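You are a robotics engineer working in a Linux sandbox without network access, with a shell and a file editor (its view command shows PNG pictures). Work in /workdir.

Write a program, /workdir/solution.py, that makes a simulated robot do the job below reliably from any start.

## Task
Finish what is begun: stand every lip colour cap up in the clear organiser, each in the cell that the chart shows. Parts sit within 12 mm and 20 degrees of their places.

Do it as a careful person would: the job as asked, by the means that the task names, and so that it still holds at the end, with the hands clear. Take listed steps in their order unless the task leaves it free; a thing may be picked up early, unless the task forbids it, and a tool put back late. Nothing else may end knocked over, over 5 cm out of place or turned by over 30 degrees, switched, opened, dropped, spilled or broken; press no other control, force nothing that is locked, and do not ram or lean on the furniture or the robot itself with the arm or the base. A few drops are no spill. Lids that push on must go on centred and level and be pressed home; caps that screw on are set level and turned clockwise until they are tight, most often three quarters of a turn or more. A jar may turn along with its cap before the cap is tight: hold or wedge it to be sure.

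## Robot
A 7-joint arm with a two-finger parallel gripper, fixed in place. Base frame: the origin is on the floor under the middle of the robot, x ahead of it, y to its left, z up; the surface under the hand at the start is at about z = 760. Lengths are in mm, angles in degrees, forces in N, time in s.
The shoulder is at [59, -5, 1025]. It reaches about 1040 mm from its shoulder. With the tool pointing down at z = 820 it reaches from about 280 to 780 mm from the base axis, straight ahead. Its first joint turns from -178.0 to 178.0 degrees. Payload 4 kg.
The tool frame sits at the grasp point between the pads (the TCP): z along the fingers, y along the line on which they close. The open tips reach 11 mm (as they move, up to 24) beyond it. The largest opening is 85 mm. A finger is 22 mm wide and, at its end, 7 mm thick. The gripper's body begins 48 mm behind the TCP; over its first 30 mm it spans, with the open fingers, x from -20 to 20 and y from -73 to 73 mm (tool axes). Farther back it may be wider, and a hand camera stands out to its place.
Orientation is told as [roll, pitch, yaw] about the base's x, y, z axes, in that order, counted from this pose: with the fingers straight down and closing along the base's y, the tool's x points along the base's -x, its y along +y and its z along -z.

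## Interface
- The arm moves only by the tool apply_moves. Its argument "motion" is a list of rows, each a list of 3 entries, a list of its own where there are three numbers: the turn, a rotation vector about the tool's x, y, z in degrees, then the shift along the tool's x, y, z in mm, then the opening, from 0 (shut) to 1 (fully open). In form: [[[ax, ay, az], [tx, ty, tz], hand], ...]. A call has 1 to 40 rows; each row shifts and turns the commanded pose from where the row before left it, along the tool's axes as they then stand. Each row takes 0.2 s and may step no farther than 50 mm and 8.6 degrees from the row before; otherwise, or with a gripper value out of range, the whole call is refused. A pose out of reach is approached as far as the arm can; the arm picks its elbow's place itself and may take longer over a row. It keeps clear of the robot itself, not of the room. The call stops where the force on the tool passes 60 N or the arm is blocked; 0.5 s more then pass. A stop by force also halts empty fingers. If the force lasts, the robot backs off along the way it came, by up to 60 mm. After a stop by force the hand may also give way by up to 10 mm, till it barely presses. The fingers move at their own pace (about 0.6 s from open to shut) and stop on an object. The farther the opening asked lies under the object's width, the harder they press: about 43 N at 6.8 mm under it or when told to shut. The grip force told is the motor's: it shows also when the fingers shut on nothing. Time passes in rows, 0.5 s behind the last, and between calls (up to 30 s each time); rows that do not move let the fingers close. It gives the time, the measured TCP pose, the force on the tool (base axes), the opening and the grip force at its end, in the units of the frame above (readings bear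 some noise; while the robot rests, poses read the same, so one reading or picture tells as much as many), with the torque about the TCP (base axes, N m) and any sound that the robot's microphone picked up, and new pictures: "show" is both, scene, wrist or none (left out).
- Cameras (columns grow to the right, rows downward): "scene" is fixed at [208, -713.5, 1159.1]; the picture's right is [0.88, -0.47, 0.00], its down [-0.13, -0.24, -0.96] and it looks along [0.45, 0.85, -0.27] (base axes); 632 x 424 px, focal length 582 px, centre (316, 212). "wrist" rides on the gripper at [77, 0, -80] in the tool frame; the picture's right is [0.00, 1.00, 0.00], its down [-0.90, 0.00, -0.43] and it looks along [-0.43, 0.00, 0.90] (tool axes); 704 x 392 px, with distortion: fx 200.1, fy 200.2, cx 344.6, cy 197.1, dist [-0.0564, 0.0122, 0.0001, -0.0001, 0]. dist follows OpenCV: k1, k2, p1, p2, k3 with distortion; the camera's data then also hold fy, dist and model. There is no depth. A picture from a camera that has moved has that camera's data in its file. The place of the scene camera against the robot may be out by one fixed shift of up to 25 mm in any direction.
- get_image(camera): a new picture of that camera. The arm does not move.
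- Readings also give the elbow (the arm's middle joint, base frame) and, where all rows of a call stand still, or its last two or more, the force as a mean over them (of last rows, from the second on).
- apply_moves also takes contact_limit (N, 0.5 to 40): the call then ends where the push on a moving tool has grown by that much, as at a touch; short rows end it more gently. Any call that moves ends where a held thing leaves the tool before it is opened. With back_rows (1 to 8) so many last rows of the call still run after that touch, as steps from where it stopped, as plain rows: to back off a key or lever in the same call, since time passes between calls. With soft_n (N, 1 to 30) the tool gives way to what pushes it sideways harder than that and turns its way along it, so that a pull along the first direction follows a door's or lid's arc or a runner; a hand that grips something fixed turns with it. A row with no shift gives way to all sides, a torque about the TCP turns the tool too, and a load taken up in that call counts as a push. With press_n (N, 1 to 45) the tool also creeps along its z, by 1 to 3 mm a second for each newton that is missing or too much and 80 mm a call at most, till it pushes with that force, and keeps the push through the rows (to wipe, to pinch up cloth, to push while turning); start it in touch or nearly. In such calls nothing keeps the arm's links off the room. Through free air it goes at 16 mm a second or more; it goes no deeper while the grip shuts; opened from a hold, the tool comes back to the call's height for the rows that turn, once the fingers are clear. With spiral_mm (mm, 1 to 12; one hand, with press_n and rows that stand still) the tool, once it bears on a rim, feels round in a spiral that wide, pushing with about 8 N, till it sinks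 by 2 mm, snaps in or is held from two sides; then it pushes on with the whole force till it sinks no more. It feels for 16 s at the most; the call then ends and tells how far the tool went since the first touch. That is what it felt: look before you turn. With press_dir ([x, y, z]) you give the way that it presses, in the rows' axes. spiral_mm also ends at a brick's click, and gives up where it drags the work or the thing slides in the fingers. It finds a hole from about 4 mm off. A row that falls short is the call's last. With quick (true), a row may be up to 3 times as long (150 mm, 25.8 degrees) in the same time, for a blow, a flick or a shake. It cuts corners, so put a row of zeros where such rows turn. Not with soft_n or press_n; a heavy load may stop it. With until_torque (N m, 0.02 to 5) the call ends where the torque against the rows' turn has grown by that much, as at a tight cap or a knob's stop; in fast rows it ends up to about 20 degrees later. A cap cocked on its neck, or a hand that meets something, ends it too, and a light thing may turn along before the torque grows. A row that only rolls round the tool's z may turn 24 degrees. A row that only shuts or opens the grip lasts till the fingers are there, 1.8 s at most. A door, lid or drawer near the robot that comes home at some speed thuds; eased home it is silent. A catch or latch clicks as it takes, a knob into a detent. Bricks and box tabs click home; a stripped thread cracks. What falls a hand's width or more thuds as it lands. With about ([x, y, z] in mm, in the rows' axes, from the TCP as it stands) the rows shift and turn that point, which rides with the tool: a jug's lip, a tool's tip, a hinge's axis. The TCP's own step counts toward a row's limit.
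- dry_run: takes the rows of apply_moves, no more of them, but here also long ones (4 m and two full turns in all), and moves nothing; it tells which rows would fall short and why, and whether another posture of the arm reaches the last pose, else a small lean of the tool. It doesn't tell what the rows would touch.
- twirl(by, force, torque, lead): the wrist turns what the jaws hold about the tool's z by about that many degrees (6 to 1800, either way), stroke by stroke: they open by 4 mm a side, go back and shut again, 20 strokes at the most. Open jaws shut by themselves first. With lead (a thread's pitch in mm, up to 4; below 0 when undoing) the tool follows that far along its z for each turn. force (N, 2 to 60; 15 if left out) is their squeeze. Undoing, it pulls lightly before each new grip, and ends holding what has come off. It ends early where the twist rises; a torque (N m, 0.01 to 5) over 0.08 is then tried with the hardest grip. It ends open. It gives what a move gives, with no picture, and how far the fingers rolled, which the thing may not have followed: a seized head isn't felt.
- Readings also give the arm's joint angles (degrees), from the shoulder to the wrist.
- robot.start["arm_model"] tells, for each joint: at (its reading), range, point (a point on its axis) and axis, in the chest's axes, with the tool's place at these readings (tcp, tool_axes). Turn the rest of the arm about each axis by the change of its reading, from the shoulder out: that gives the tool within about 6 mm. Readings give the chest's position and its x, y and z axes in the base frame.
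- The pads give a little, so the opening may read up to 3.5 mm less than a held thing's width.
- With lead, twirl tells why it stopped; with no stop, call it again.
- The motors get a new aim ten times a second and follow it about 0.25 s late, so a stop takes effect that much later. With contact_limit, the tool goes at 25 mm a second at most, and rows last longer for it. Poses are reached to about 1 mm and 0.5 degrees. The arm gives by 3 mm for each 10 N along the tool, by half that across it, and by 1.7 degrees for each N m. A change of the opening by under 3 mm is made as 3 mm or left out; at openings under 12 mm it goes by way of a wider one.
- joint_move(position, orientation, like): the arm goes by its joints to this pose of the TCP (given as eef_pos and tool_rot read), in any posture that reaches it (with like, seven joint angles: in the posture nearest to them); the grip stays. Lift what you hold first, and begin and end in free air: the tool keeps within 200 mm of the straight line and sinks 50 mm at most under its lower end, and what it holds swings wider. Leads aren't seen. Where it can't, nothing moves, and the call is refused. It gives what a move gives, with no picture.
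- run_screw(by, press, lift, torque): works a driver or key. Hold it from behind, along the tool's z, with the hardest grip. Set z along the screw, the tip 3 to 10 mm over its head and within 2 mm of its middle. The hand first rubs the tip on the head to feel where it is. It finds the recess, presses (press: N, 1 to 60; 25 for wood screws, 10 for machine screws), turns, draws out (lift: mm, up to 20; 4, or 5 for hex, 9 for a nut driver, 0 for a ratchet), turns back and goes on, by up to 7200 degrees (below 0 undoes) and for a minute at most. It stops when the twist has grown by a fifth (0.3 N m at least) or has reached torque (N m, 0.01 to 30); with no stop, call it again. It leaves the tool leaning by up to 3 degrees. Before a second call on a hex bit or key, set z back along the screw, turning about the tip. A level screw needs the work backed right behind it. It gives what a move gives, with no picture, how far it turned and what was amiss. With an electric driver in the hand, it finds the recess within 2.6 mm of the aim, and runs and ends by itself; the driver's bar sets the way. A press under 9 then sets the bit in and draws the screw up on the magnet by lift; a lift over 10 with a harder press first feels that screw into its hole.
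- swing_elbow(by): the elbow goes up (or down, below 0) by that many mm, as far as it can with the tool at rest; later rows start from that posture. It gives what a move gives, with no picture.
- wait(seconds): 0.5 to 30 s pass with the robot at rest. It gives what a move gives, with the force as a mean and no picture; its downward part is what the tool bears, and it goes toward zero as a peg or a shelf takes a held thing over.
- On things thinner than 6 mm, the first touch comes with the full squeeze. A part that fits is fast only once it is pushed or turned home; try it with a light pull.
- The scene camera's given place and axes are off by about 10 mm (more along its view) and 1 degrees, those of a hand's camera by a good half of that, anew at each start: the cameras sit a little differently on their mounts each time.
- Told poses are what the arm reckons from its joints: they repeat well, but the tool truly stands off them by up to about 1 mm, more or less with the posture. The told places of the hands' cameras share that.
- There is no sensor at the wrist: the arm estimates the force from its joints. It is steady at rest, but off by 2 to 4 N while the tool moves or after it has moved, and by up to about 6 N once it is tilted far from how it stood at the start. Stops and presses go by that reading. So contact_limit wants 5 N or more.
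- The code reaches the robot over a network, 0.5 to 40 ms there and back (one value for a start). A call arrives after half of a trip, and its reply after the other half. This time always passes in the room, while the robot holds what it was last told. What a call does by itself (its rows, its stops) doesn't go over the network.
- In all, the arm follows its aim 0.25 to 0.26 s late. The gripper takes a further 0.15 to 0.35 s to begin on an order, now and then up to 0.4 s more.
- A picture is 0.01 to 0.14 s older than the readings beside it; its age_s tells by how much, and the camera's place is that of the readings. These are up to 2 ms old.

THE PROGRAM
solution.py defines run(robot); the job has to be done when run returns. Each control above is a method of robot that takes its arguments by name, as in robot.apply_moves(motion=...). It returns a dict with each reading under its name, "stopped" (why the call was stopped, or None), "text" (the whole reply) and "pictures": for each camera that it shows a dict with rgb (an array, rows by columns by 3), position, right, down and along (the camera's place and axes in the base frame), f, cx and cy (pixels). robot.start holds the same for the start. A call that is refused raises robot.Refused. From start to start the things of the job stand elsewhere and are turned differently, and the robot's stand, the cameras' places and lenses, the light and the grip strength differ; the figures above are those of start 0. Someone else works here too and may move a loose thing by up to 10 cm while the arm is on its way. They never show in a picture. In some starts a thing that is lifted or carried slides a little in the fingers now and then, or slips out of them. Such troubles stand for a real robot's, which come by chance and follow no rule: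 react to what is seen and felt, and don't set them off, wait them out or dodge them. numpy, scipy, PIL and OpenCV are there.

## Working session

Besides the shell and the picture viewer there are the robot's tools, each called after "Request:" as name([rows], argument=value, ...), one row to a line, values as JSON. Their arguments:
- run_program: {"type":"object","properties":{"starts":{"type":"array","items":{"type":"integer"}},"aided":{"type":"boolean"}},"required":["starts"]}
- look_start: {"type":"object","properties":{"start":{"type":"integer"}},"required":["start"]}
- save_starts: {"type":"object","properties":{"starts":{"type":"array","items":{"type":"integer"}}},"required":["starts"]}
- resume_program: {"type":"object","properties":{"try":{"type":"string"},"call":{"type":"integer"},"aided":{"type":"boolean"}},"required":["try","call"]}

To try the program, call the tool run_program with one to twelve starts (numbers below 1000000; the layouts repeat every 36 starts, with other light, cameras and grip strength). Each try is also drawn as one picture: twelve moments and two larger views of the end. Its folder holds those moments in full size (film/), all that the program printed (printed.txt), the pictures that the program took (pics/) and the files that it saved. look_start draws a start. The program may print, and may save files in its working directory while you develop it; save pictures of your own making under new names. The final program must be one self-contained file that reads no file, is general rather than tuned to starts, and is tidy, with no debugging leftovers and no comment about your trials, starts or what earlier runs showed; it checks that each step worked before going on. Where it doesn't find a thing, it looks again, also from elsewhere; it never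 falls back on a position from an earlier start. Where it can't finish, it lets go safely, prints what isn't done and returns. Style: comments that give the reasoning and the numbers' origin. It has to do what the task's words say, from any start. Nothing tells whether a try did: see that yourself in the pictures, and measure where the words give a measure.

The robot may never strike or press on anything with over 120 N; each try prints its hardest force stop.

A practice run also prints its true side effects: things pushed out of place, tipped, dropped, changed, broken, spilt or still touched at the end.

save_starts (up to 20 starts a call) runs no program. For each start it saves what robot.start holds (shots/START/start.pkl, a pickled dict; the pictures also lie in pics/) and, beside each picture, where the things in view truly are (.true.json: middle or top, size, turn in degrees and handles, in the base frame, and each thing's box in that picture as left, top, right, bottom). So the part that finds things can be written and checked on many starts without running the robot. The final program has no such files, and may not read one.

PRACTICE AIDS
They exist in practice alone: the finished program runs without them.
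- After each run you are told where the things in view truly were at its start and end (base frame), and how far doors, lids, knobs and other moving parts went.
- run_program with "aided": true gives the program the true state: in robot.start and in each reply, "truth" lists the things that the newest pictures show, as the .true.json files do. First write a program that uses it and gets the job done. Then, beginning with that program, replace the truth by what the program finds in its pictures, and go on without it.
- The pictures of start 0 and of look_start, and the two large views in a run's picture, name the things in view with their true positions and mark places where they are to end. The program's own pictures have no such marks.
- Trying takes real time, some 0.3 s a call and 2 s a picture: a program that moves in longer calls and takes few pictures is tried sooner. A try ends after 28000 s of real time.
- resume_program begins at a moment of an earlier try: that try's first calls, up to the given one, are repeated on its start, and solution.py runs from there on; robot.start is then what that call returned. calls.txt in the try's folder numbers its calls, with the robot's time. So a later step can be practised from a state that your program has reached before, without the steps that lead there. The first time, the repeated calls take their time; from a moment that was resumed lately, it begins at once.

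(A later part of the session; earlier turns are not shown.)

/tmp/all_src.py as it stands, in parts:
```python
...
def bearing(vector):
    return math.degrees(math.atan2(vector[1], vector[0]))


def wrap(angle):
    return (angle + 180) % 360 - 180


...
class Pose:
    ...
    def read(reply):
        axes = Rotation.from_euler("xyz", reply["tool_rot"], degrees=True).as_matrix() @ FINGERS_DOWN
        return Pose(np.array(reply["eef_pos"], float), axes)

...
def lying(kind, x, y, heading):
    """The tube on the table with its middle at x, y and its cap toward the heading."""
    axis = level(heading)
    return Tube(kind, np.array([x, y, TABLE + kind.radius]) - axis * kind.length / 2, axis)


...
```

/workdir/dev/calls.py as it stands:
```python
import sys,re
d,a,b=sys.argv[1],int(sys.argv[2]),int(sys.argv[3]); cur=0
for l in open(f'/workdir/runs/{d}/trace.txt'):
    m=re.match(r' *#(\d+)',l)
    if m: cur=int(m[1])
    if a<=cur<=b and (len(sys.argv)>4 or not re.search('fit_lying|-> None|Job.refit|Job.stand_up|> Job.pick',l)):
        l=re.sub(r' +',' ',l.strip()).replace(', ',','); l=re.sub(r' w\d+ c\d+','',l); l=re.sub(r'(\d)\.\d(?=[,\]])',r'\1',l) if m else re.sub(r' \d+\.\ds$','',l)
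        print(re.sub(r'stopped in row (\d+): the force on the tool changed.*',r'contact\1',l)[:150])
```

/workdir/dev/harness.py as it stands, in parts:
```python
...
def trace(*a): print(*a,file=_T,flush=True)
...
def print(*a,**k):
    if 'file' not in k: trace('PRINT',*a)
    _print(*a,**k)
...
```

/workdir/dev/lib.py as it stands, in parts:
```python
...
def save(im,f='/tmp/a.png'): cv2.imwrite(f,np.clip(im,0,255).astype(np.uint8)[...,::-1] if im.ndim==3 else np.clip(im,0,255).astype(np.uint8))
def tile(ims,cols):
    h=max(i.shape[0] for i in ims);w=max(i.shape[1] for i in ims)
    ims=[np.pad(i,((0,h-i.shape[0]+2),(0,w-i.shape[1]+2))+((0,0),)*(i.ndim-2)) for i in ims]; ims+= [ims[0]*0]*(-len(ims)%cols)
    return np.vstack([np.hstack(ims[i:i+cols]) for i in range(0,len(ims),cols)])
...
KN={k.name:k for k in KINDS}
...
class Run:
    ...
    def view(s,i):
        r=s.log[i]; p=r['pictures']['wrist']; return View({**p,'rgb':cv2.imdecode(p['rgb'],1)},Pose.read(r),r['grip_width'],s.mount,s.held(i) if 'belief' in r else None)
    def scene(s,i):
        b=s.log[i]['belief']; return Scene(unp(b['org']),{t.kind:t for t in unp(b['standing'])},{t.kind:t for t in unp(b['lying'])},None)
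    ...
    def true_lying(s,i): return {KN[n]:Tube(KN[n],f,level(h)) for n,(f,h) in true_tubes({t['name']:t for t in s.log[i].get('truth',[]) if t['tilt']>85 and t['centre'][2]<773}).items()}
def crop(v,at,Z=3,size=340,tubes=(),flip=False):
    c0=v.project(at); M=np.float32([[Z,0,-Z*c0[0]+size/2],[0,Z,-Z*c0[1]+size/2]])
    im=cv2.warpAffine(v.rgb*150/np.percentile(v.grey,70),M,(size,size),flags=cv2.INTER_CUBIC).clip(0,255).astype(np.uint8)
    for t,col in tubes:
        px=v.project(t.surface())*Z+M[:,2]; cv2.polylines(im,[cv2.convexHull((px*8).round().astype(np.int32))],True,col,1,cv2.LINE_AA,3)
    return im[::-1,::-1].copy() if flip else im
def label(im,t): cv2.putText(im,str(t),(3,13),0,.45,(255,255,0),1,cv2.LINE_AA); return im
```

```bash
cd /workdir; python dev/calls.py 016_start13 114 172 all | grep -v "Route.plan\|^#.*975\]\|^#.*97[46]\]\|joint\|None" | grep "short\|PRINT\|PIC" | cut -c1-130 | head -40; python dev/calls.py 016_start13 505 560 all | grep "flowers\|PRINT\|^> " | cut -c1-130 | head -30
```

```text
#114 apply [680,189,973] [-0,19,179] F [-1,-3,0] g 85.1 0.1 J [ 17 37 -4 71 11 54 -26] PIC
> Job.advance short,black cap
>> Job.aim <short,black cap [657.7 234.9 768. ] h178.2 z0.00> G(P[633.1 233.6 785.1][ 0. 0. -1.8] w20.0 room-0.0 cost3.2)
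#120 apply [632,234,830] [0,-0,-2] F [0,-3,1] g 85.1 0.1 J [ 18 54 -10 63 8 64 150] PIC
>>> Job.refit <short,black cap [657.7 234.9 768. ] h178.2 z0.00>
fit_lying -> (<short,black cap [657.3 235.5 768. ] h176.6 z0.00>,0.57,1.21,1.03)
fit_lying -> (<short,black cap [657.3 235.5 768. ] h176.6 z0.00>,0.57,1.21,1.03)
PRINT Looking again: short,black cap is no longer where it was.
> Job.advance short,black cap
>> Job.aim <short,black cap [657.5 234.3 768. ] h177.8 z0.00> G(P[639. 233. 785.1][ 0. 0. -2.2] w20.0 room-0.0 cost3.1)
#136 apply [638,232,829] [0,-0,-2] F [-0,-1,0] g 85.1 0.0 J [ 18 54 -10 62 9 65 151] PIC
>>> Job.refit <short,black cap [657.5 234.3 768. ] h177.8 z0.00>
fit_lying -> (<short,black cap [657.5 235.5 768. ] h177.8 z0.00>,0.55,1.18,1.02)
fit_lying -> (<short,black cap [657.5 235.5 768. ] h177.8 z0.00>,0.55,1.18,1.02)
PRINT Looking again: short,black cap is no longer where it was.
> Job.advance short,black cap
>> Job.aim <short,black cap [657.4 234.6 768. ] h177.4 z0.00> G(P[632.8 233.7 785.1][ 0. 0. -2.6] w20.0 room-0.0 cost3.2)
#152 apply [632,233,830] [0,-0,-2] F [-0,-1,1] g 85.1 0.1 J [ 19 53 -7 63 6 64 152] PIC
>>> Job.refit <short,black cap [657.4 234.6 768. ] h177.4 z0.00>
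fit_lying -> (<short,black cap [657.5 235.5 768. ] h177.4 z0.00>,0.58,1.21,1.03)
fit_lying -> (<short,black cap [657.5 235.5 768. ] h177.4 z0.00>,0.58,1.21,1.03)
PRINT Looking again: short,black cap is no longer where it was.
> Job.advance short,black cap
>> Job.aim <short,black cap [657.7 235.2 768. ] h178.2 z0.00> G(P[627. 234.1 785.1][ 0. 0. -1.8] w20.0 room-0.1 cost3.4)
#168 apply [626,233,830] [0,0,-1] F [-0,-0,0] g 85.1 0.0 J [ 17 53 -11 64 9 64 150] PIC
>>> Job.refit <short,black cap [657.7 235.2 768. ] h178.2 z0.00>
fit_lying -> (<short,black cap [657.3 235.5 768. ] h177.0 z0.00>,0.58,1.19,1.04)
Job.refit -> <short,black cap [657.3 235.5 768. ] h177.0 z0.00>
Job.aim -> (<short,black cap [657.3 235.5 768. ] h177.0 z0.00>,G(P[620.5 236.9 785.1][ 0. 0. -3.] w23.0 room2.4 cost0.3),.)
>> Job.take <short,black cap [657.3 235.5 768. ] h177.0 z0.00> G(P[620.5 236.9 785.1][ 0. 0. -3.] w23.0 room2.4 cost0.3)
PRINT Looking again: short,black cap was hemmed in.
> Job.advance flowers on the cap
>> Job.aim <flowers on the cap [590.1 112. 766.8] h103.6 z0.00> G(P[601.2 66.3 785.1][ 0. 0. 103.6] w21.5 room3.0 cost1.4)
>>> Job.refit <flowers on the cap [590.1 112. 766.8] h103.6 z0.00>
fit_lying -> (<flowers on the cap [589.2 114.4 766.8] h104.2 z0.00>,0.56,1.14,1.04)
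fit_lying -> (<flowers on the cap [589.2 114.4 766.8] h104.2 z0.00>,0.56,1.14,1.04)
PRINT Looking again: flowers on the cap is no longer where it was.
> Job.survey
> Job.advance flowers on the cap
>> Job.aim <flowers on the cap [589.2 113.5 766.8] h104.6 z0.00> G(P[601. 68.1 785.1][ 0. 0. 104.6] w21.5 room3.0 cost1.4)
>>> Job.refit <flowers on the cap [589.2 113.5 766.8] h104.6 z0.00>
fit_lying -> (<flowers on the cap [591.4 115.8 766.8] h106.8 z0.00>,0.68,0.74,1.04)
Job.refit -> <flowers on the cap [591.4 115.8 766.8] h106.8 z0.00>
Job.aim -> (<flowers on the cap [591.4 115.8 766.8] h106.8 z0.00>,G(P[605. 70.8 785.1][ 0. 0. 106.8] w21.5 room3.0 cost0.7),.)
>> Job.take <flowers on the cap [591.4 115.8 766.8] h106.8 z0.00> G(P[605. 70.8 785.1][ 0. 0. 106.8] w21.5 room3.0 cost0.7)
> Job.lay_down
> Job.advance flowers on the cap
>> Job.aim <flowers on the cap [680.5 -40.4 766.8] h176.9 z0.00> G(P[625.5 -37.4 781.5][ 0. 62. 176.9] w21.5 room3.0 cost0.0)
>>> Job.refit <flowers on the cap [680.5 -40.4 766.8] h176.9 z0.00>
fit_lying -> (<flowers on the cap [678.3 -36.7 766.8] h178.9 z0.00>,0.74,0.96,1.00)
Job.refit -> <flowers on the cap [678.3 -36.7 766.8] h178.9 z0.00>
Job.aim -> (<flowers on the cap [678.3 -36.7 766.8] h178.9 z0.00>,G(P[623.2 -35.6 781.5][ 0. 62. 178.9] w21.5 room3.0 cost0.0),.)
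>> Job.take <flowers on the cap [678.3 -36.7 766.8] h178.9 z0.00> G(P[623.2 -35.6 781.5][ 0. 62. 178.9] w21.5 room3.0 cost0.0)
turned_in_hand -> <flowers on the cap [ 5.2 0.7 57.8] h-176.4 z-0.96>
> Job.lay_down
> Job.advance flowers on the cap
>> Job.aim <flowers on the cap [679.7 -54.9 766.8] h174.9 z0.00> G(P[624.8 -50. 781.5][ 0. 62. 174.9] w21.5 room3.0 cost0.0)
>>> Job.refit <flowers on the cap [679.7 -54.9 766.8] h174.9 z0.00>
fit_lying -> (<flowers on the cap [681.1 -54.4 766.8] h176.9 z0.00>,0.75,1.01,1.00)
Job.refit -> <flowers on the cap [681.1 -54.4 766.8] h176.9 z0.00>
Job.aim -> (<flowers on the cap [681.1 -54.4 766.8] h176.9 z0.00>,G(P[626.1 -51.4 781.5][ 0. 62. 176.9] w21.5 room3.0 cost0.0),.)
```

```bash
cd /workdir; cat > dev/gone.py <<'E'
exec(open('/workdir/dev/lib.py').read())
# crops of the views at which a tube was "no longer where it was": green belief, magenta truth
import re; ims=[]
for d in sys.argv[1:]:
    R=Run(d); n=0
    for l in open(R.d+'/trace.txt'):
        m=re.match(r' *#(\d+)',l)
        if m: n=int(m[1])
        m=re.match('PRINT Looking again: (.*) (is no longer|looks like)',l)
        if m and m[1] in KN:
            v=R.view(n); S=R.scene(n); t=S.lying[KN[m[1]]]; T=R.true_lying(n)
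            ims.append(label(crop(v,t.middle,1.6,330,[(t,(0,255,0))]+[(T[t.kind],(255,0,255))]*(t.kind in T)),f'{d[9:]} {n} {m[1]}'))
            if t.kind in T: print(d,n,m[1],(T[t.kind].middle-t.middle).round(),round(wrap(bearing(T[t.kind].axis)-bearing(t.axis))))
save(tile(ims,3))
E
python dev/gone.py 016_start13 016_start103
```

```text
016_start13 120 short, black cap [-1. -1.  0.] -1
016_start13 136 short, black cap [-0. -0.  0.] -1
016_start13 152 short, black cap [-0. -1.  0.] 0
016_start13 389 red stripes [-68. -68.   0.] 175
016_start13 512 flowers on the cap [  6. -26.   0.] -180
016_start103 329 red stripes [-18. -57.   0.] 172
```

View /tmp/a.png

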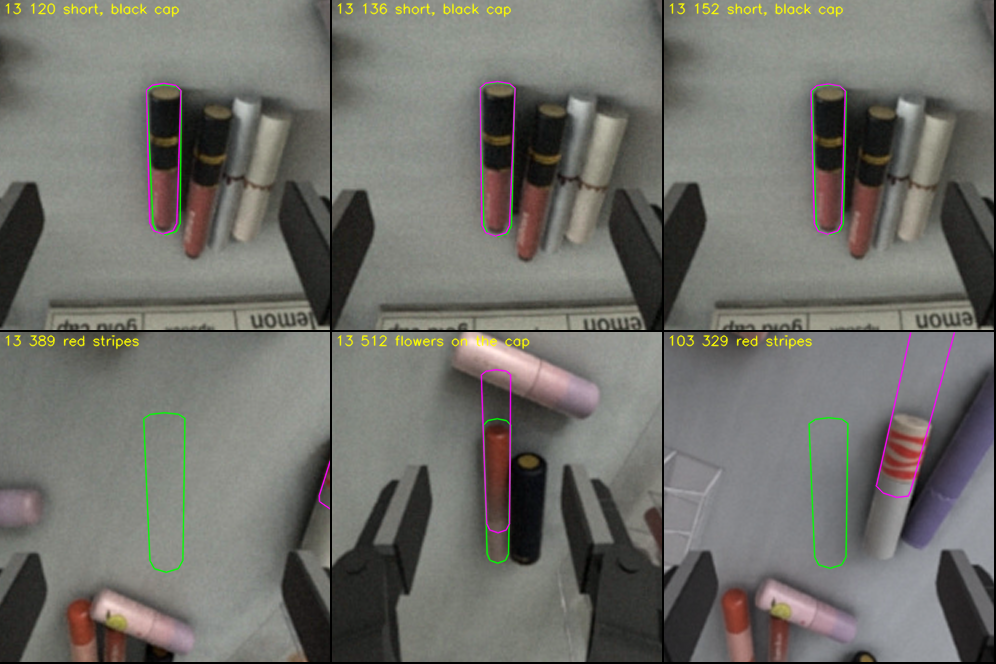

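```bash
cd /workdir; ls; wc -l src/*; cat dev/harness.py; cat dev/build.py
```

```text
dev
mont.py
pics
runs
shots
solution.py
src
start0
tab.py
   18 src/a_head.py
  134 src/b_geometry.py
   57 src/c_hand.py
  160 src/d_camera.py
  410 src/e_tubes.py
  111 src/f_organiser.py
  101 src/g_scene.py
  187 src/h_grips.py
   66 src/i_ways.py
   98 src/j_hand.py
  320 src/k_job.py
 1662 total
import pickle,time,traceback
np.set_printoptions(suppress=True,precision=1,linewidth=250)
_T=open('trace.txt','a'); _LOG=[]; _EV=[]; _t0=time.time()
def trace(*a): print(*a,file=_T,flush=True)
def _s(x):
    if isinstance(x,Tube): return f'<{x.kind.name} {x.middle} h{bearing(x.axis):.1f} z{x.axis[2]:.2f}>'
    if isinstance(x,Kind): return x.name
    if isinstance(x,Pose): return f'P{x.at}{Rotation.from_matrix(x.axes@FINGERS_DOWN).as_euler("xyz",degrees=True)}'
    if isinstance(x,Grip): return f'G({_s(x.pose)} w{x.opening:.1f} room{x.room:.1f} cost{x.cost:.1f})'
    if isinstance(x,(tuple,list)): return '('+', '.join(_s(y) for y in x[:6])+')'
    if isinstance(x,(float,np.floating)): return '%.2f'%x
    if isinstance(x,(int,bool,str,np.bool_)) or x is None: return str(x)
    if isinstance(x,np.ndarray) and x.size<8: return str(x)
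    return '.'
def _p(x):
    if isinstance(x,Tube): return ('T',x.kind.name,x.foot,x.axis)
    if isinstance(x,Pose): return ('P',x.at,x.axes)
    if isinstance(x,(tuple,list)): return [_p(y) for y in x]
    if isinstance(x,dict): return [_p(y) for y in x.values()]
    return x if isinstance(x,(int,float,str,np.floating)) else None
class _Proxy:
    def __init__(s,r): s._r=r; s.start=r.start; s.Refused=r.Refused; s._rec(r.start,'start',{})
    def _rec(s,r,n,kw):
        c=dict(r); c.pop('text',0); c['pictures']={k:{**p,'rgb':cv2.imencode('.jpg',p['rgb'],[cv2.IMWRITE_JPEG_QUALITY,96,cv2.IMWRITE_JPEG_SAMPLING_FACTOR,cv2.IMWRITE_JPEG_SAMPLING_FACTOR_444])[1]} for k,p in (r.get('pictures') or {}).items()}
        j=_JOB[0] if _JOB else None
        if j and j.scene: c['belief']=dict(held=_p(j.hand.held),org=_p(j.scene.organiser),lying=_p(j.scene.lying),standing=_p(j.scene.standing),mount=_p(j.hand.mount),ctx=list(_CTX))
        c['call']=(n,kw); _LOG.append(c)
        trace('   #%d'%(len(_LOG)-1),n[:5],'w%.0f c%.0f'%(time.time()-_t0,r['clock']),r['eef_pos'],r['tool_rot'],'F',r['wrist_force'],'g',r['grip_width'],r['gripper_force'],'J',np.array(r['joint angles']).round().astype(int),'PIC' if c['pictures'] else '',('STOP '+r['stopped'][:110]) if r.get('stopped') else '',[ (k,r[k]) for k in r if 'sound' in k or 'heard' in k] or '')
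        return r
    def __getattr__(s,n):
        if time.time()-_t0>BUDGET or len(_LOG)>1500: raise _Over()
        f=getattr(s._r,n); return lambda **kw: s._rec(f(**kw),n,kw)
class _Over(BaseException): pass
BUDGET=globals().get('BUDGET',2700)
_JOB=[]; _CTX=[]
def _wrap(f,name,pre):
    def g(*a,**k):
        if name.startswith('Job') and not _JOB: _JOB.append(a[0])
        if pre: trace('>'*(1+len(_CTX)),name,' '.join(x for x in map(_s,a) if x!='.'))
        elif any(c in('Job.survey','free_spot','has_rival','Scene.locate') for c in _CTX) and name in('fit_lying','standing_grip','fit_organiser'): return f(*a,**k)
        _CTX.append(name); t=time.process_time()
        try: r=f(*a,**k)
        finally: _CTX.pop()
        if r is not None or not pre: trace(' '*(1+len(_CTX)),name,'->',_s(r),'%.1fs'%(time.process_time()-t))
        _EV.append((len(_LOG)-1,name,_p(a),_p(r)))
        return r
    return g
for _n in [n for n in vars(Job) if not n.startswith('_') and n not in('work','attempt','stand_up','holds_true','relocate')]: setattr(Job,_n,_wrap(getattr(Job,_n),'Job.'+_n,True))
for _n in ('locate','find_upright'): setattr(Scene,_n,_wrap(getattr(Scene,_n),'Scene.'+_n,False))
Route.plan=_wrap(Route.plan,'Route.plan',False)
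for _n in TRACED: globals()[_n]=_wrap(globals()[_n],_n,False)
_run=run; _print=print
def print(*a,**k):
    if 'file' not in k: trace('PRINT',*a)
    _print(*a,**k)
def run(robot):
    try: _run(_Proxy(robot))
    except _Over: print('DEV BUDGET OVER')
    except BaseException: trace(traceback.format_exc()); raise
    finally: pickle.dump((_LOG,_EV),open('log.pkl','wb'))
import glob,sys
src='\n\n'.join(open(f).read() for f in sorted(glob.glob('/workdir/src/[a-z]_*.py')))
if len(sys.argv)>1 and sys.argv[1]=='final': open('/workdir/solution.py','w').write(src)
else:
    extra=open(sys.argv[1]).read() if len(sys.argv)>1 else ''
    open('/workdir/solution.py','w').write(src+'\n'+extra+"\nTRACED=[n for n in 'fit_lying fit_organiser carrying_grip standing_grip free_spot seating turned_in_hand has_rival'.split() if n in globals()]\n"+open('/workdir/dev/harness.py').read())
```

```bash
cd /workdir; cat src/a_head.py src/b_geometry.py src/c_hand.py src/d_camera.py
```

```text
"""Stand every lip colour cap up in its cell of the clear organiser.

Lengths are in mm, angles in degrees and forces in N, in the robot's base frame unless said otherwise.
"""
import functools
import itertools
import math
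from dataclasses import dataclass, replace
from typing import NamedTuple

import cv2
import numpy as np
from scipy.ndimage import distance_transform_edt, gaussian_filter1d, map_coordinates
from scipy.optimize import least_squares, milp
from scipy.spatial.transform import Rotation

TABLE = 760.0
UP = np.array([0.0, 0.0, 1.0])
# ---------------------------------------------------------------- poses and the arm

FINGERS_DOWN = np.diag([-1.0, 1.0, -1.0])       # the tool's axes at roll, pitch, yaw = 0
UPPER_ARM, FOREARM, WRIST_TO_TCP = 420.8, 314.4, 309.5      # distances between the points of the arm's model
JOINT_LIMITS = np.array([175, 126, 175, 145, 175, 117, 175])


def turn(axis, degrees):
    """Rotation matrix (or a stack of them) about 'x', 'y' or 'z'."""
    angle = np.radians(degrees)
    i = "xyz".index(axis)
    j, k = (i + 1) % 3, (i + 2) % 3
    matrix = np.zeros(np.shape(angle) + (3, 3))
    matrix[..., i, i] = 1
    matrix[..., j, j] = matrix[..., k, k] = np.cos(angle)
    matrix[..., k, j] = np.sin(angle)
    matrix[..., j, k] = -np.sin(angle)
    return matrix


def level(heading):
    """Horizontal unit vector with this heading."""
    return turn("z", heading)[..., 0]


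def bearing(vector):
    return math.degrees(math.atan2(vector[1], vector[0]))


def wrap(angle):
    return (angle + 180) % 360 - 180


def unit(vector):
    return vector / np.linalg.norm(vector, axis=-1, keepdims=True)


def attitude(yaw, pitch=0.0, roll=0.0):
    """Tool axes: at yaw 0 the camera is on the robot's side, pitch > 0 swings the fingers toward the camera's
    side, and roll leans the hand about the level line between the pads."""
    return turn("z", yaw) @ turn("x", roll) @ turn("y", pitch) @ FINGERS_DOWN


@dataclass
class Pose:
    at: np.ndarray
    axes: np.ndarray

    @staticmethod
    def read(reply):
        axes = Rotation.from_euler("xyz", reply["tool_rot"], degrees=True).as_matrix() @ FINGERS_DOWN
        return Pose(np.array(reply["eef_pos"], float), axes)

    def to_base(self, points):
        return points @ self.axes.T + self.at

    def to_own(self, points):
        return (points - self.at) @ self.axes

    def moved(self, shift):
        return Pose(self.at + shift, self.axes)

    def steps_to(self, other, distance, degrees):
        """Evenly spaced poses on the straight way to the other one, at most this far apart, without the first."""
        twist = Rotation.from_matrix(self.axes.T @ other.axes).as_rotvec(degrees=True)
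        count = math.ceil(max(math.dist(self.at, other.at) / distance, np.linalg.norm(twist) / degrees, 0.1))
        return [Pose(self.at + part * (other.at - self.at),
                     self.axes @ Rotation.from_rotvec(part * twist, degrees=True).as_matrix())
                for part in np.arange(1, count + 1) / count]

    def near(self, other, distance, degrees):
        cosine = ((self.axes * other.axes).sum() - 1) / 2
        return math.dist(self.at, other.at) < distance and cosine > math.cos(math.radians(degrees))


class Arm:
    """Shoulder, elbow and wrist as ideal ball, hinge and ball. That is true to about 2 degrees: enough to choose
    a posture, which the robot then solves exactly."""

    def __init__(self, start):
        points = np.array(start["arm_model"]["point"])
        self.shoulder = np.array(start["chest position"]) + [points[0, 0], points[0, 1], points[1, 2]]

    def forward(self, joints):
        """The tool's pose, the elbow and the wrist at these joint angles."""
        upper = turn("z", joints[0]) @ turn("y", joints[1])
        lower = upper @ turn("z", -joints[2]) @ turn("y", joints[3])
        tool = lower @ turn("z", -joints[4]) @ turn("y", joints[5]) @ turn("z", 180 - joints[6])
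        elbow = self.shoulder + UPPER_ARM * upper[:, 2]
        wrist = elbow + FOREARM * lower[:, 2]
        return Pose(wrist + WRIST_TO_TCP * tool[:, 2], tool), elbow, wrist

    def posture(self, pose, near=None):
        """(joint angles, awkwardness) of the plainest elbow-up posture at this pose; None where there is none
        that leaves the joints 6 degrees of play."""
        reach = pose.at - WRIST_TO_TCP * pose.axes[:, 2] - self.shoulder
        span = np.linalg.norm(reach)
        if not 260 < span < 722:        # the elbow bends from 142 down to 22 degrees
            return None
        along = reach / span
        top = unit(UP - along * along[2])
        swivel = np.arange(-40, 41, 4.0)
        out = np.outer(np.cos(np.radians(swivel)), top) + np.outer(np.sin(np.radians(swivel)), np.cross(along, top))
        ahead = (UPPER_ARM ** 2 - FOREARM ** 2 + span ** 2) / (2 * span)
        elbow = ahead * along + math.sqrt(UPPER_ARM ** 2 - ahead ** 2) * out
        side = np.where(elbow[:, :2] @ reach[:2] < 0, -1, 1)        # the upper arm may lean backward
        j1 = np.degrees(np.arctan2(side * elbow[:, 1], side * elbow[:, 0]))
        j2 = side * np.degrees(np.arccos(elbow[:, 2] / UPPER_ARM))
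        upper = turn("z", j1) @ turn("y", j2)
        forearm = np.einsum("nji,nj->ni", upper, (reach - elbow) / FOREARM)
        j3 = -np.degrees(np.arctan2(forearm[:, 1], forearm[:, 0]))
        j4 = np.degrees(np.arccos(forearm[:, 2]))
        rest = (upper @ turn("z", -j3) @ turn("y", j4)).transpose(0, 2, 1) @ pose.axes
        options = []
        for flip in (1, -1):
            j5 = -np.degrees(np.arctan2(flip * rest[:, 1, 2], flip * rest[:, 0, 2]))
            j6 = flip * np.degrees(np.arccos(np.clip(rest[:, 2, 2], -1, 1)))
            j7 = wrap(180 - np.degrees(np.arctan2(flip * rest[:, 2, 1], -flip * rest[:, 2, 0])))
            options.append(np.stack([j1, j2, j3, j4, j5, j6, j7], axis=1))
        options = np.concatenate(options)
        play = (JOINT_LIMITS - abs(options))[:, [0, 1, 2, 4, 5, 6]].min(axis=1)
        cost = (np.tile(swivel, 2) / 25) ** 2 + (options[:, 4] / 90) ** 2 + (np.maximum(0, 25 - play) / 12) ** 2
        cost[play < 6] = np.inf
        travel = 0 if near is None else abs(options - near).max(axis=1) / 150
        best = np.argmin(cost + travel)
        return (options[best], cost[best]) if np.isfinite(cost[best]) else None

    def within_reach(self, pose):
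        """The pose, if need be with the hand leaning back toward the shoulder; None if even that is too far."""
        for lean in (0, 10, 20, 30):
            tilt = Rotation.from_rotvec(lean * level(bearing(pose.at) - 90), degrees=True).as_matrix()
            if self.posture(leaning := Pose(pose.at, tilt @ pose.axes)):
                return leaning
        return None
# ---------------------------------------------------------------- the shape of the hand

PAD_HALF_WIDTH, PAD_THICKNESS = 11.0, 7.5


def tip_reach(opening):
    """How far the finger tips reach beyond the TCP: each finger swings on a 57.5 mm link, so 10.5 mm when open
    and 24 mm when nearly shut."""
    return math.sqrt(57.5 ** 2 - (opening / 2 - 5.7) ** 2) - 33.6


def prism(outline, half_width, spacing):
    """Points on the walls of a body with this (y, z) outline that spans x = +-half_width."""
    outline = np.array(outline, float)
    rim = np.concatenate([np.linspace(a, b, max(1, round(np.linalg.norm(b - a) / spacing)), endpoint=False)
                          for a, b in zip(outline, np.roll(outline, -1, axis=0))])
    layers = np.linspace(-half_width, half_width, max(3, round(2 * half_width / spacing) + 1))
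    return np.array([[x, y, z] for x in layers for y, z in rim])


def link(a, b, radius):
    """Outline of a bar with round ends between two pivots."""
    arc = radius * level(bearing(b - a) + np.linspace(-90, 90, 5))[:, :2]
    return np.concatenate([b + arc, a - arc])


@functools.lru_cache(maxsize=None)
def finger_parts(opening):
    """Surface points (tool frame) of each convex part of both fingers at this whole opening, pads first.
    The linkage was measured in the hand camera's pictures."""
    y, z = opening / 2, tip_reach(opening)
    knuckle_root, driver_root = np.array([13.2, -78.0]), np.array([30.6, -84.0])
    knuckle = np.array([y + 7.5, z - 44.5])
    heel = knuckle + [18.0, -6.5]
    driver = driver_root + 31.7 * level(bearing(knuckle - knuckle_root) - 56.7)[:2]
    back = y + PAD_THICKNESS
    half = [prism([[y, z], [back, z], [back, z - 37.5], [y, z - 37.5]], PAD_HALF_WIDTH, 3.7),
            prism([[back, z - 6], [y + 11, z - 8], [y + 13.4, z - 15], [y + 13.4, z - 41], [back, z - 41]], 6.7, 5),
            prism(link(knuckle, heel, 6), 6.7, 7), prism(link(heel, driver, 6), 12, 8),
            prism(link(driver_root, driver, 7), 12, 12), prism(link(knuckle_root, knuckle, 6.5), 19.5, 10)]
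    return [part * [1, side, 1] for part in half for side in (1, -1)]


def drum(radius, front, back):
    return np.array([radius * level(a) + z * UP for a in range(0, 360, 20) for z in np.arange(front, back, -15)])


PALM = prism([[-14, -48.5], [14, -48.5], [38, -72], [38, -90], [-38, -90], [-38, -72]], 20, 10)
# The gripper's base, the arm's last link, the plug opposite the camera, and the camera on its bracket.
HAND_BODY = np.concatenate([
    PALM, drum(39, -82, -140), drum(48, -140, -350),
    prism([[-16, -98], [16, -98], [16, -145], [-16, -145]], 12.5, 12) + [-42.5, 0, 0],
    prism([[-26, -70], [26, -70], [26, -135], [-26, -135]], 28, 14) + [85, 0, 0]])


def hand_points(opening):
    return np.concatenate(finger_parts(round(opening)) + [HAND_BODY])
# ---------------------------------------------------------------- the hand camera

# Where the camera nominally sits in the tool frame; the axes are the picture's right, down and along.
NOMINAL_MOUNT = Pose(np.array([77.1, 0.0, -80.6]), turn("y", -25.49) @ turn("z", 90))

# Straight edges of the outline of the open gripper's +y half (tool frame, from - to), ordered so that the
# background lies on the same side of each. They were measured in the hand camera's pictures.
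FINGER_EDGES = np.array([
    [[9.52, -43.67, 8.75], [9.54, -48.60, 8.76]], [[-5.65, -42.55, 10.48], [6.62, -42.56, 10.48]],
    [[-10.99, -42.53, -24.60], [-10.99, -42.55, 4.85]], [[6.67, -55.90, -6.80], [6.67, -56.04, -21.80]],
    [[11.76, -73.70, -42.36], [11.76, -71.07, -63.28]], [[6.52, -61.90, -31.55], [6.52, -66.46, -33.22]],
    [[9.62, -8.44, -48.71], [9.63, -14.52, -48.69]], [[9.62, -0.97, -50.56], [9.62, -6.66, -49.03]],
    [[16.85, -39.73, -55.67], [16.85, -35.74, -60.37]]])


class View:
    """A picture of the hand camera, with the tool's pose, the opening and the held tube at that moment."""

    def __init__(self, picture, tool, opening, mount, held=None):
        self.rgb = picture["rgb"].astype(np.float32)
        self.grey = self.rgb.mean(axis=2)
        self.focal = np.array([picture["f"], picture["fy"]])
        self.centre = np.array([picture["cx"], picture["cy"]]) - 0.5        # told from a pixel's corner
        self.distortion = picture["dist"]
        self.tool, self.opening, self.held = tool, opening, held
        self.mount_at(mount)

    def mount_at(self, mount):
        self.camera = Pose(self.tool.to_base(mount.at), self.tool.axes @ mount.axes)

    def project(self, points):
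        """Pixels (column, row) of base-frame points; far outside the picture for those that it can't show."""
        x, y, depth = np.moveaxis(self.camera.to_own(points), -1, 0)
        x, y = x / np.maximum(depth, 1), y / np.maximum(depth, 1)
        r2 = np.minimum(x * x + y * y, 6)       # the picture's corners lie at 5; beyond, the polynomial is void
        k1, k2, p1, p2, _ = self.distortion
        gain = 1 + r2 * (k1 + r2 * k2)
        lens = np.stack([x * gain + 2 * p1 * x * y + p2 * (r2 + 2 * x * x),
                         y * gain + p1 * (r2 + 2 * y * y) + 2 * p2 * x * y], axis=-1)
        return lens * self.focal + self.centre

    def inside(self, pixels):
        return ((pixels > 3) & (pixels < np.array(self.grey.shape[::-1]) - 4)).all(axis=-1)

    def silhouette(self, bodies, grow):
        """Mask of convex bodies, each given by points in the base frame, grown by some pixels."""
        mask = np.zeros(self.grey.shape, np.uint8)
        for points in bodies:
            pixels = np.clip(self.project(points), -2000, 2000).round().astype(np.int32)
            cv2.fillConvexPoly(mask, cv2.convexHull(pixels), 1)
        return cv2.dilate(mask, np.ones((2 * grow + 1, 2 * grow + 1), np.uint8)) > 0

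    def open_sky(self):
        """1 where neither the gripper nor what it holds hides the scene, else 0."""
        return self.past_hand([self.held.surface()] if self.held else [])

    def past_hand(self, bodies):
        """1 where neither the gripper nor these bodies (tool frame) hide the scene, else 0."""
        parts = finger_parts(round(self.opening)) + [PALM] + bodies
        mask = ~self.silhouette([self.tool.to_base(part) for part in parts], grow=2)
        mask[:2] = mask[-2:] = mask[:, :2] = mask[:, -2:] = False
        return mask.astype(np.float32)

    def tones(self):
        """Per pixel: lightness, redness and yellowness against the bare table near it (see tones_of). That takes
        out the exposure, the colour cast and the light's fall-off toward the wall."""
        logs = np.log(cv2.resize(self.rgb, None, fx=0.25, fy=0.25, interpolation=cv2.INTER_AREA) + 1)
        lightness = logs.mean(axis=2)
        tint = logs - lightness[..., None]
        slope = np.hypot(*np.gradient(lightness))
        table = (slope < 0.03) & (self.open_sky[2::4, 2::4] > 0) & (abs(tint).max(axis=2) < 0.15)
        table[0, 0] = True
        cast = np.median(tint[table], axis=0)
        table &= abs(tint - cast).max(axis=2) < 0.04
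        field = np.full_like(lightness, np.median(lightness[table]) if table.any() else 0)
        for tolerance in (0.6, 0.25):
            weight = (table & (abs(lightness - field) < tolerance)).astype(np.float32)
            field = field + cv2.GaussianBlur(weight * (lightness - field), (0, 0), 9) / (
                cv2.GaussianBlur(weight, (0, 0), 9) + 0.01)
        return tones_of(self.rgb / cv2.resize(np.exp(field[..., None] + cast), self.grey.shape[::-1]))


def tones_of(colours):
    """Log lightness, redness and yellowness of colours given as fractions of the table's. The added 0.25 keeps
    the grain of dark things small."""
    red, green, blue = np.moveaxis(np.log((colours + 0.25) / 1.25), -1, 0)
    return np.stack([(red + green + blue) / 3, red - green, green - blue], axis=-1).astype(np.float32)


def sample(image, pixels):
    """The image at pixels of any array shape, interpolated."""
    flat = pixels.reshape(-1, 2).astype(np.float32)
    rows = np.resize(flat, (-(-len(flat) // 1024), 1024, 2))        # OpenCV limits the side of a map
    values = cv2.remap(image, rows, None, cv2.INTER_LINEAR, borderMode=cv2.BORDER_REPLICATE)
    return values.reshape((-1,) + image.shape[2:])[:len(flat)].reshape(pixels.shape[:-1] + image.shape[2:])


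def across(view, points, directions):
    """Pixels of points on lines in space, and the lines' unit normals in the picture."""
    pixels = view.project(points)
    tangent = unit(view.project(points + 0.2 * unit(directions)) - pixels + 1e-9)
    return pixels, np.stack([-tangent[..., 1], tangent[..., 0]], axis=-1)


def strongest(grey, pixels, normals, reach, order):
    """Within reach (pixels) along each normal: where the picture brightens fastest (order 1) or has its
    brightest thin line (order 2), to a fraction of a pixel, and how strongly; 0 where there is no such peak."""
    steps = np.arange(-reach - 3, reach + 3.01, 0.25)
    tangents = normals[:, ::-1] * [1, -1]
    grid = pixels[:, None, None] + normals[:, None, None] * steps[:, None, None]
    grid = grid + tangents[:, None, None] * np.array([[-1.0], [0.0], [1.0]])
    profile = map_coordinates(grey, [grid[..., 1], grid[..., 0]], order=3, mode="nearest").mean(axis=2)
    response = gaussian_filter1d(profile, 3.2, axis=1, order=order, truncate=6) * (4 if order == 1 else -16)
    peak = 12 + response[:, 12:-12].argmax(axis=1)
    before, at, after = (response[np.arange(len(peak)), peak + k] for k in (-1, 0, 1))
    offset = steps[peak] + 0.125 * (before - after) / np.minimum(before - 2 * at + after, -1e-9)
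    is_peak = (at > before) & (at > after)
    return pixels + normals * np.where(is_peak, offset, 0)[:, None], np.where(is_peak, at, 0)


def calibrate_mount(views):
    """The camera's true place on the hand, from the open fingers' outline in several pictures of the table.
    It sits up to about 12 mm and 0.8 degrees off the nominal one, far more than a cell forgives."""
    # The gripper is the only thing that is dark in all the pictures.
    grey = np.sort([view.grey for view in views], axis=0)[-3:].mean(axis=0)
    view = View({"rgb": grey[..., None], "f": views[0].focal[0], "fy": views[0].focal[1],
                 "cx": views[0].centre[0] + 0.5, "cy": views[0].centre[1] + 0.5, "dist": views[0].distortion},
                Pose(np.zeros(3), np.eye(3)), 85, NOMINAL_MOUNT)
    edges = np.concatenate([FINGER_EDGES, FINGER_EDGES[:, ::-1] * [1, -1, 1]])
    directions = np.repeat(edges[:, 1] - edges[:, 0], 8, axis=0)
    points = np.linspace(edges[:, 0], edges[:, 1], 8, axis=1).reshape(-1, 3)

    def mount(error):
        axes = NOMINAL_MOUNT.axes @ Rotation.from_rotvec(error[3:6], degrees=True).as_matrix()
        return Pose(NOMINAL_MOUNT.to_base(error[:3]), axes)

    shifts = np.array(list(itertools.product(np.arange(-18, 18.1, 1.2), repeat=3)))
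    normals = across(view, points, directions)[1][1::3]
    pixels = view.project(points[1::3] - (shifts @ NOMINAL_MOUNT.axes.T)[:, None])
    log_grey = np.log(grey + 10)
    contrast = sample(log_grey, pixels + 3 * normals) - sample(log_grey, pixels - 3 * normals)
    contrast = np.where(view.inside(pixels), np.minimum(contrast, 0.8), 0.4)       # the palm may be out of frame
    error = np.r_[shifts[contrast.mean(axis=1).argmax()], 0, 0, 0, 0]
    for reach in (5, 3, 2):
        view.mount_at(mount(error))
        pixels, normals = across(view, points, directions)
        found, strength = strongest(grey, pixels, normals, reach, order=1)
        good = (strength > 0.06 * np.median(grey)) & view.inside(pixels)

        def misfit(error):      # the seventh number is how far blur widens the outline; the tail is the prior
            view.mount_at(mount(error))
            gaps = ((view.project(points) - found) * normals).sum(axis=1) + error[6]
            return np.r_[gaps[good], error * [0.03, 0.03, 0.03, 0.4, 0.4, 0.4, 0.5]]

        error = least_squares(misfit, error, loss="soft_l1", f_scale=0.3).x
    if good.sum() < max(50, 0.8 * view.inside(pixels).sum()) or np.median(abs(misfit(error))) > 0.4:
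        return None
    return mount(error)
```

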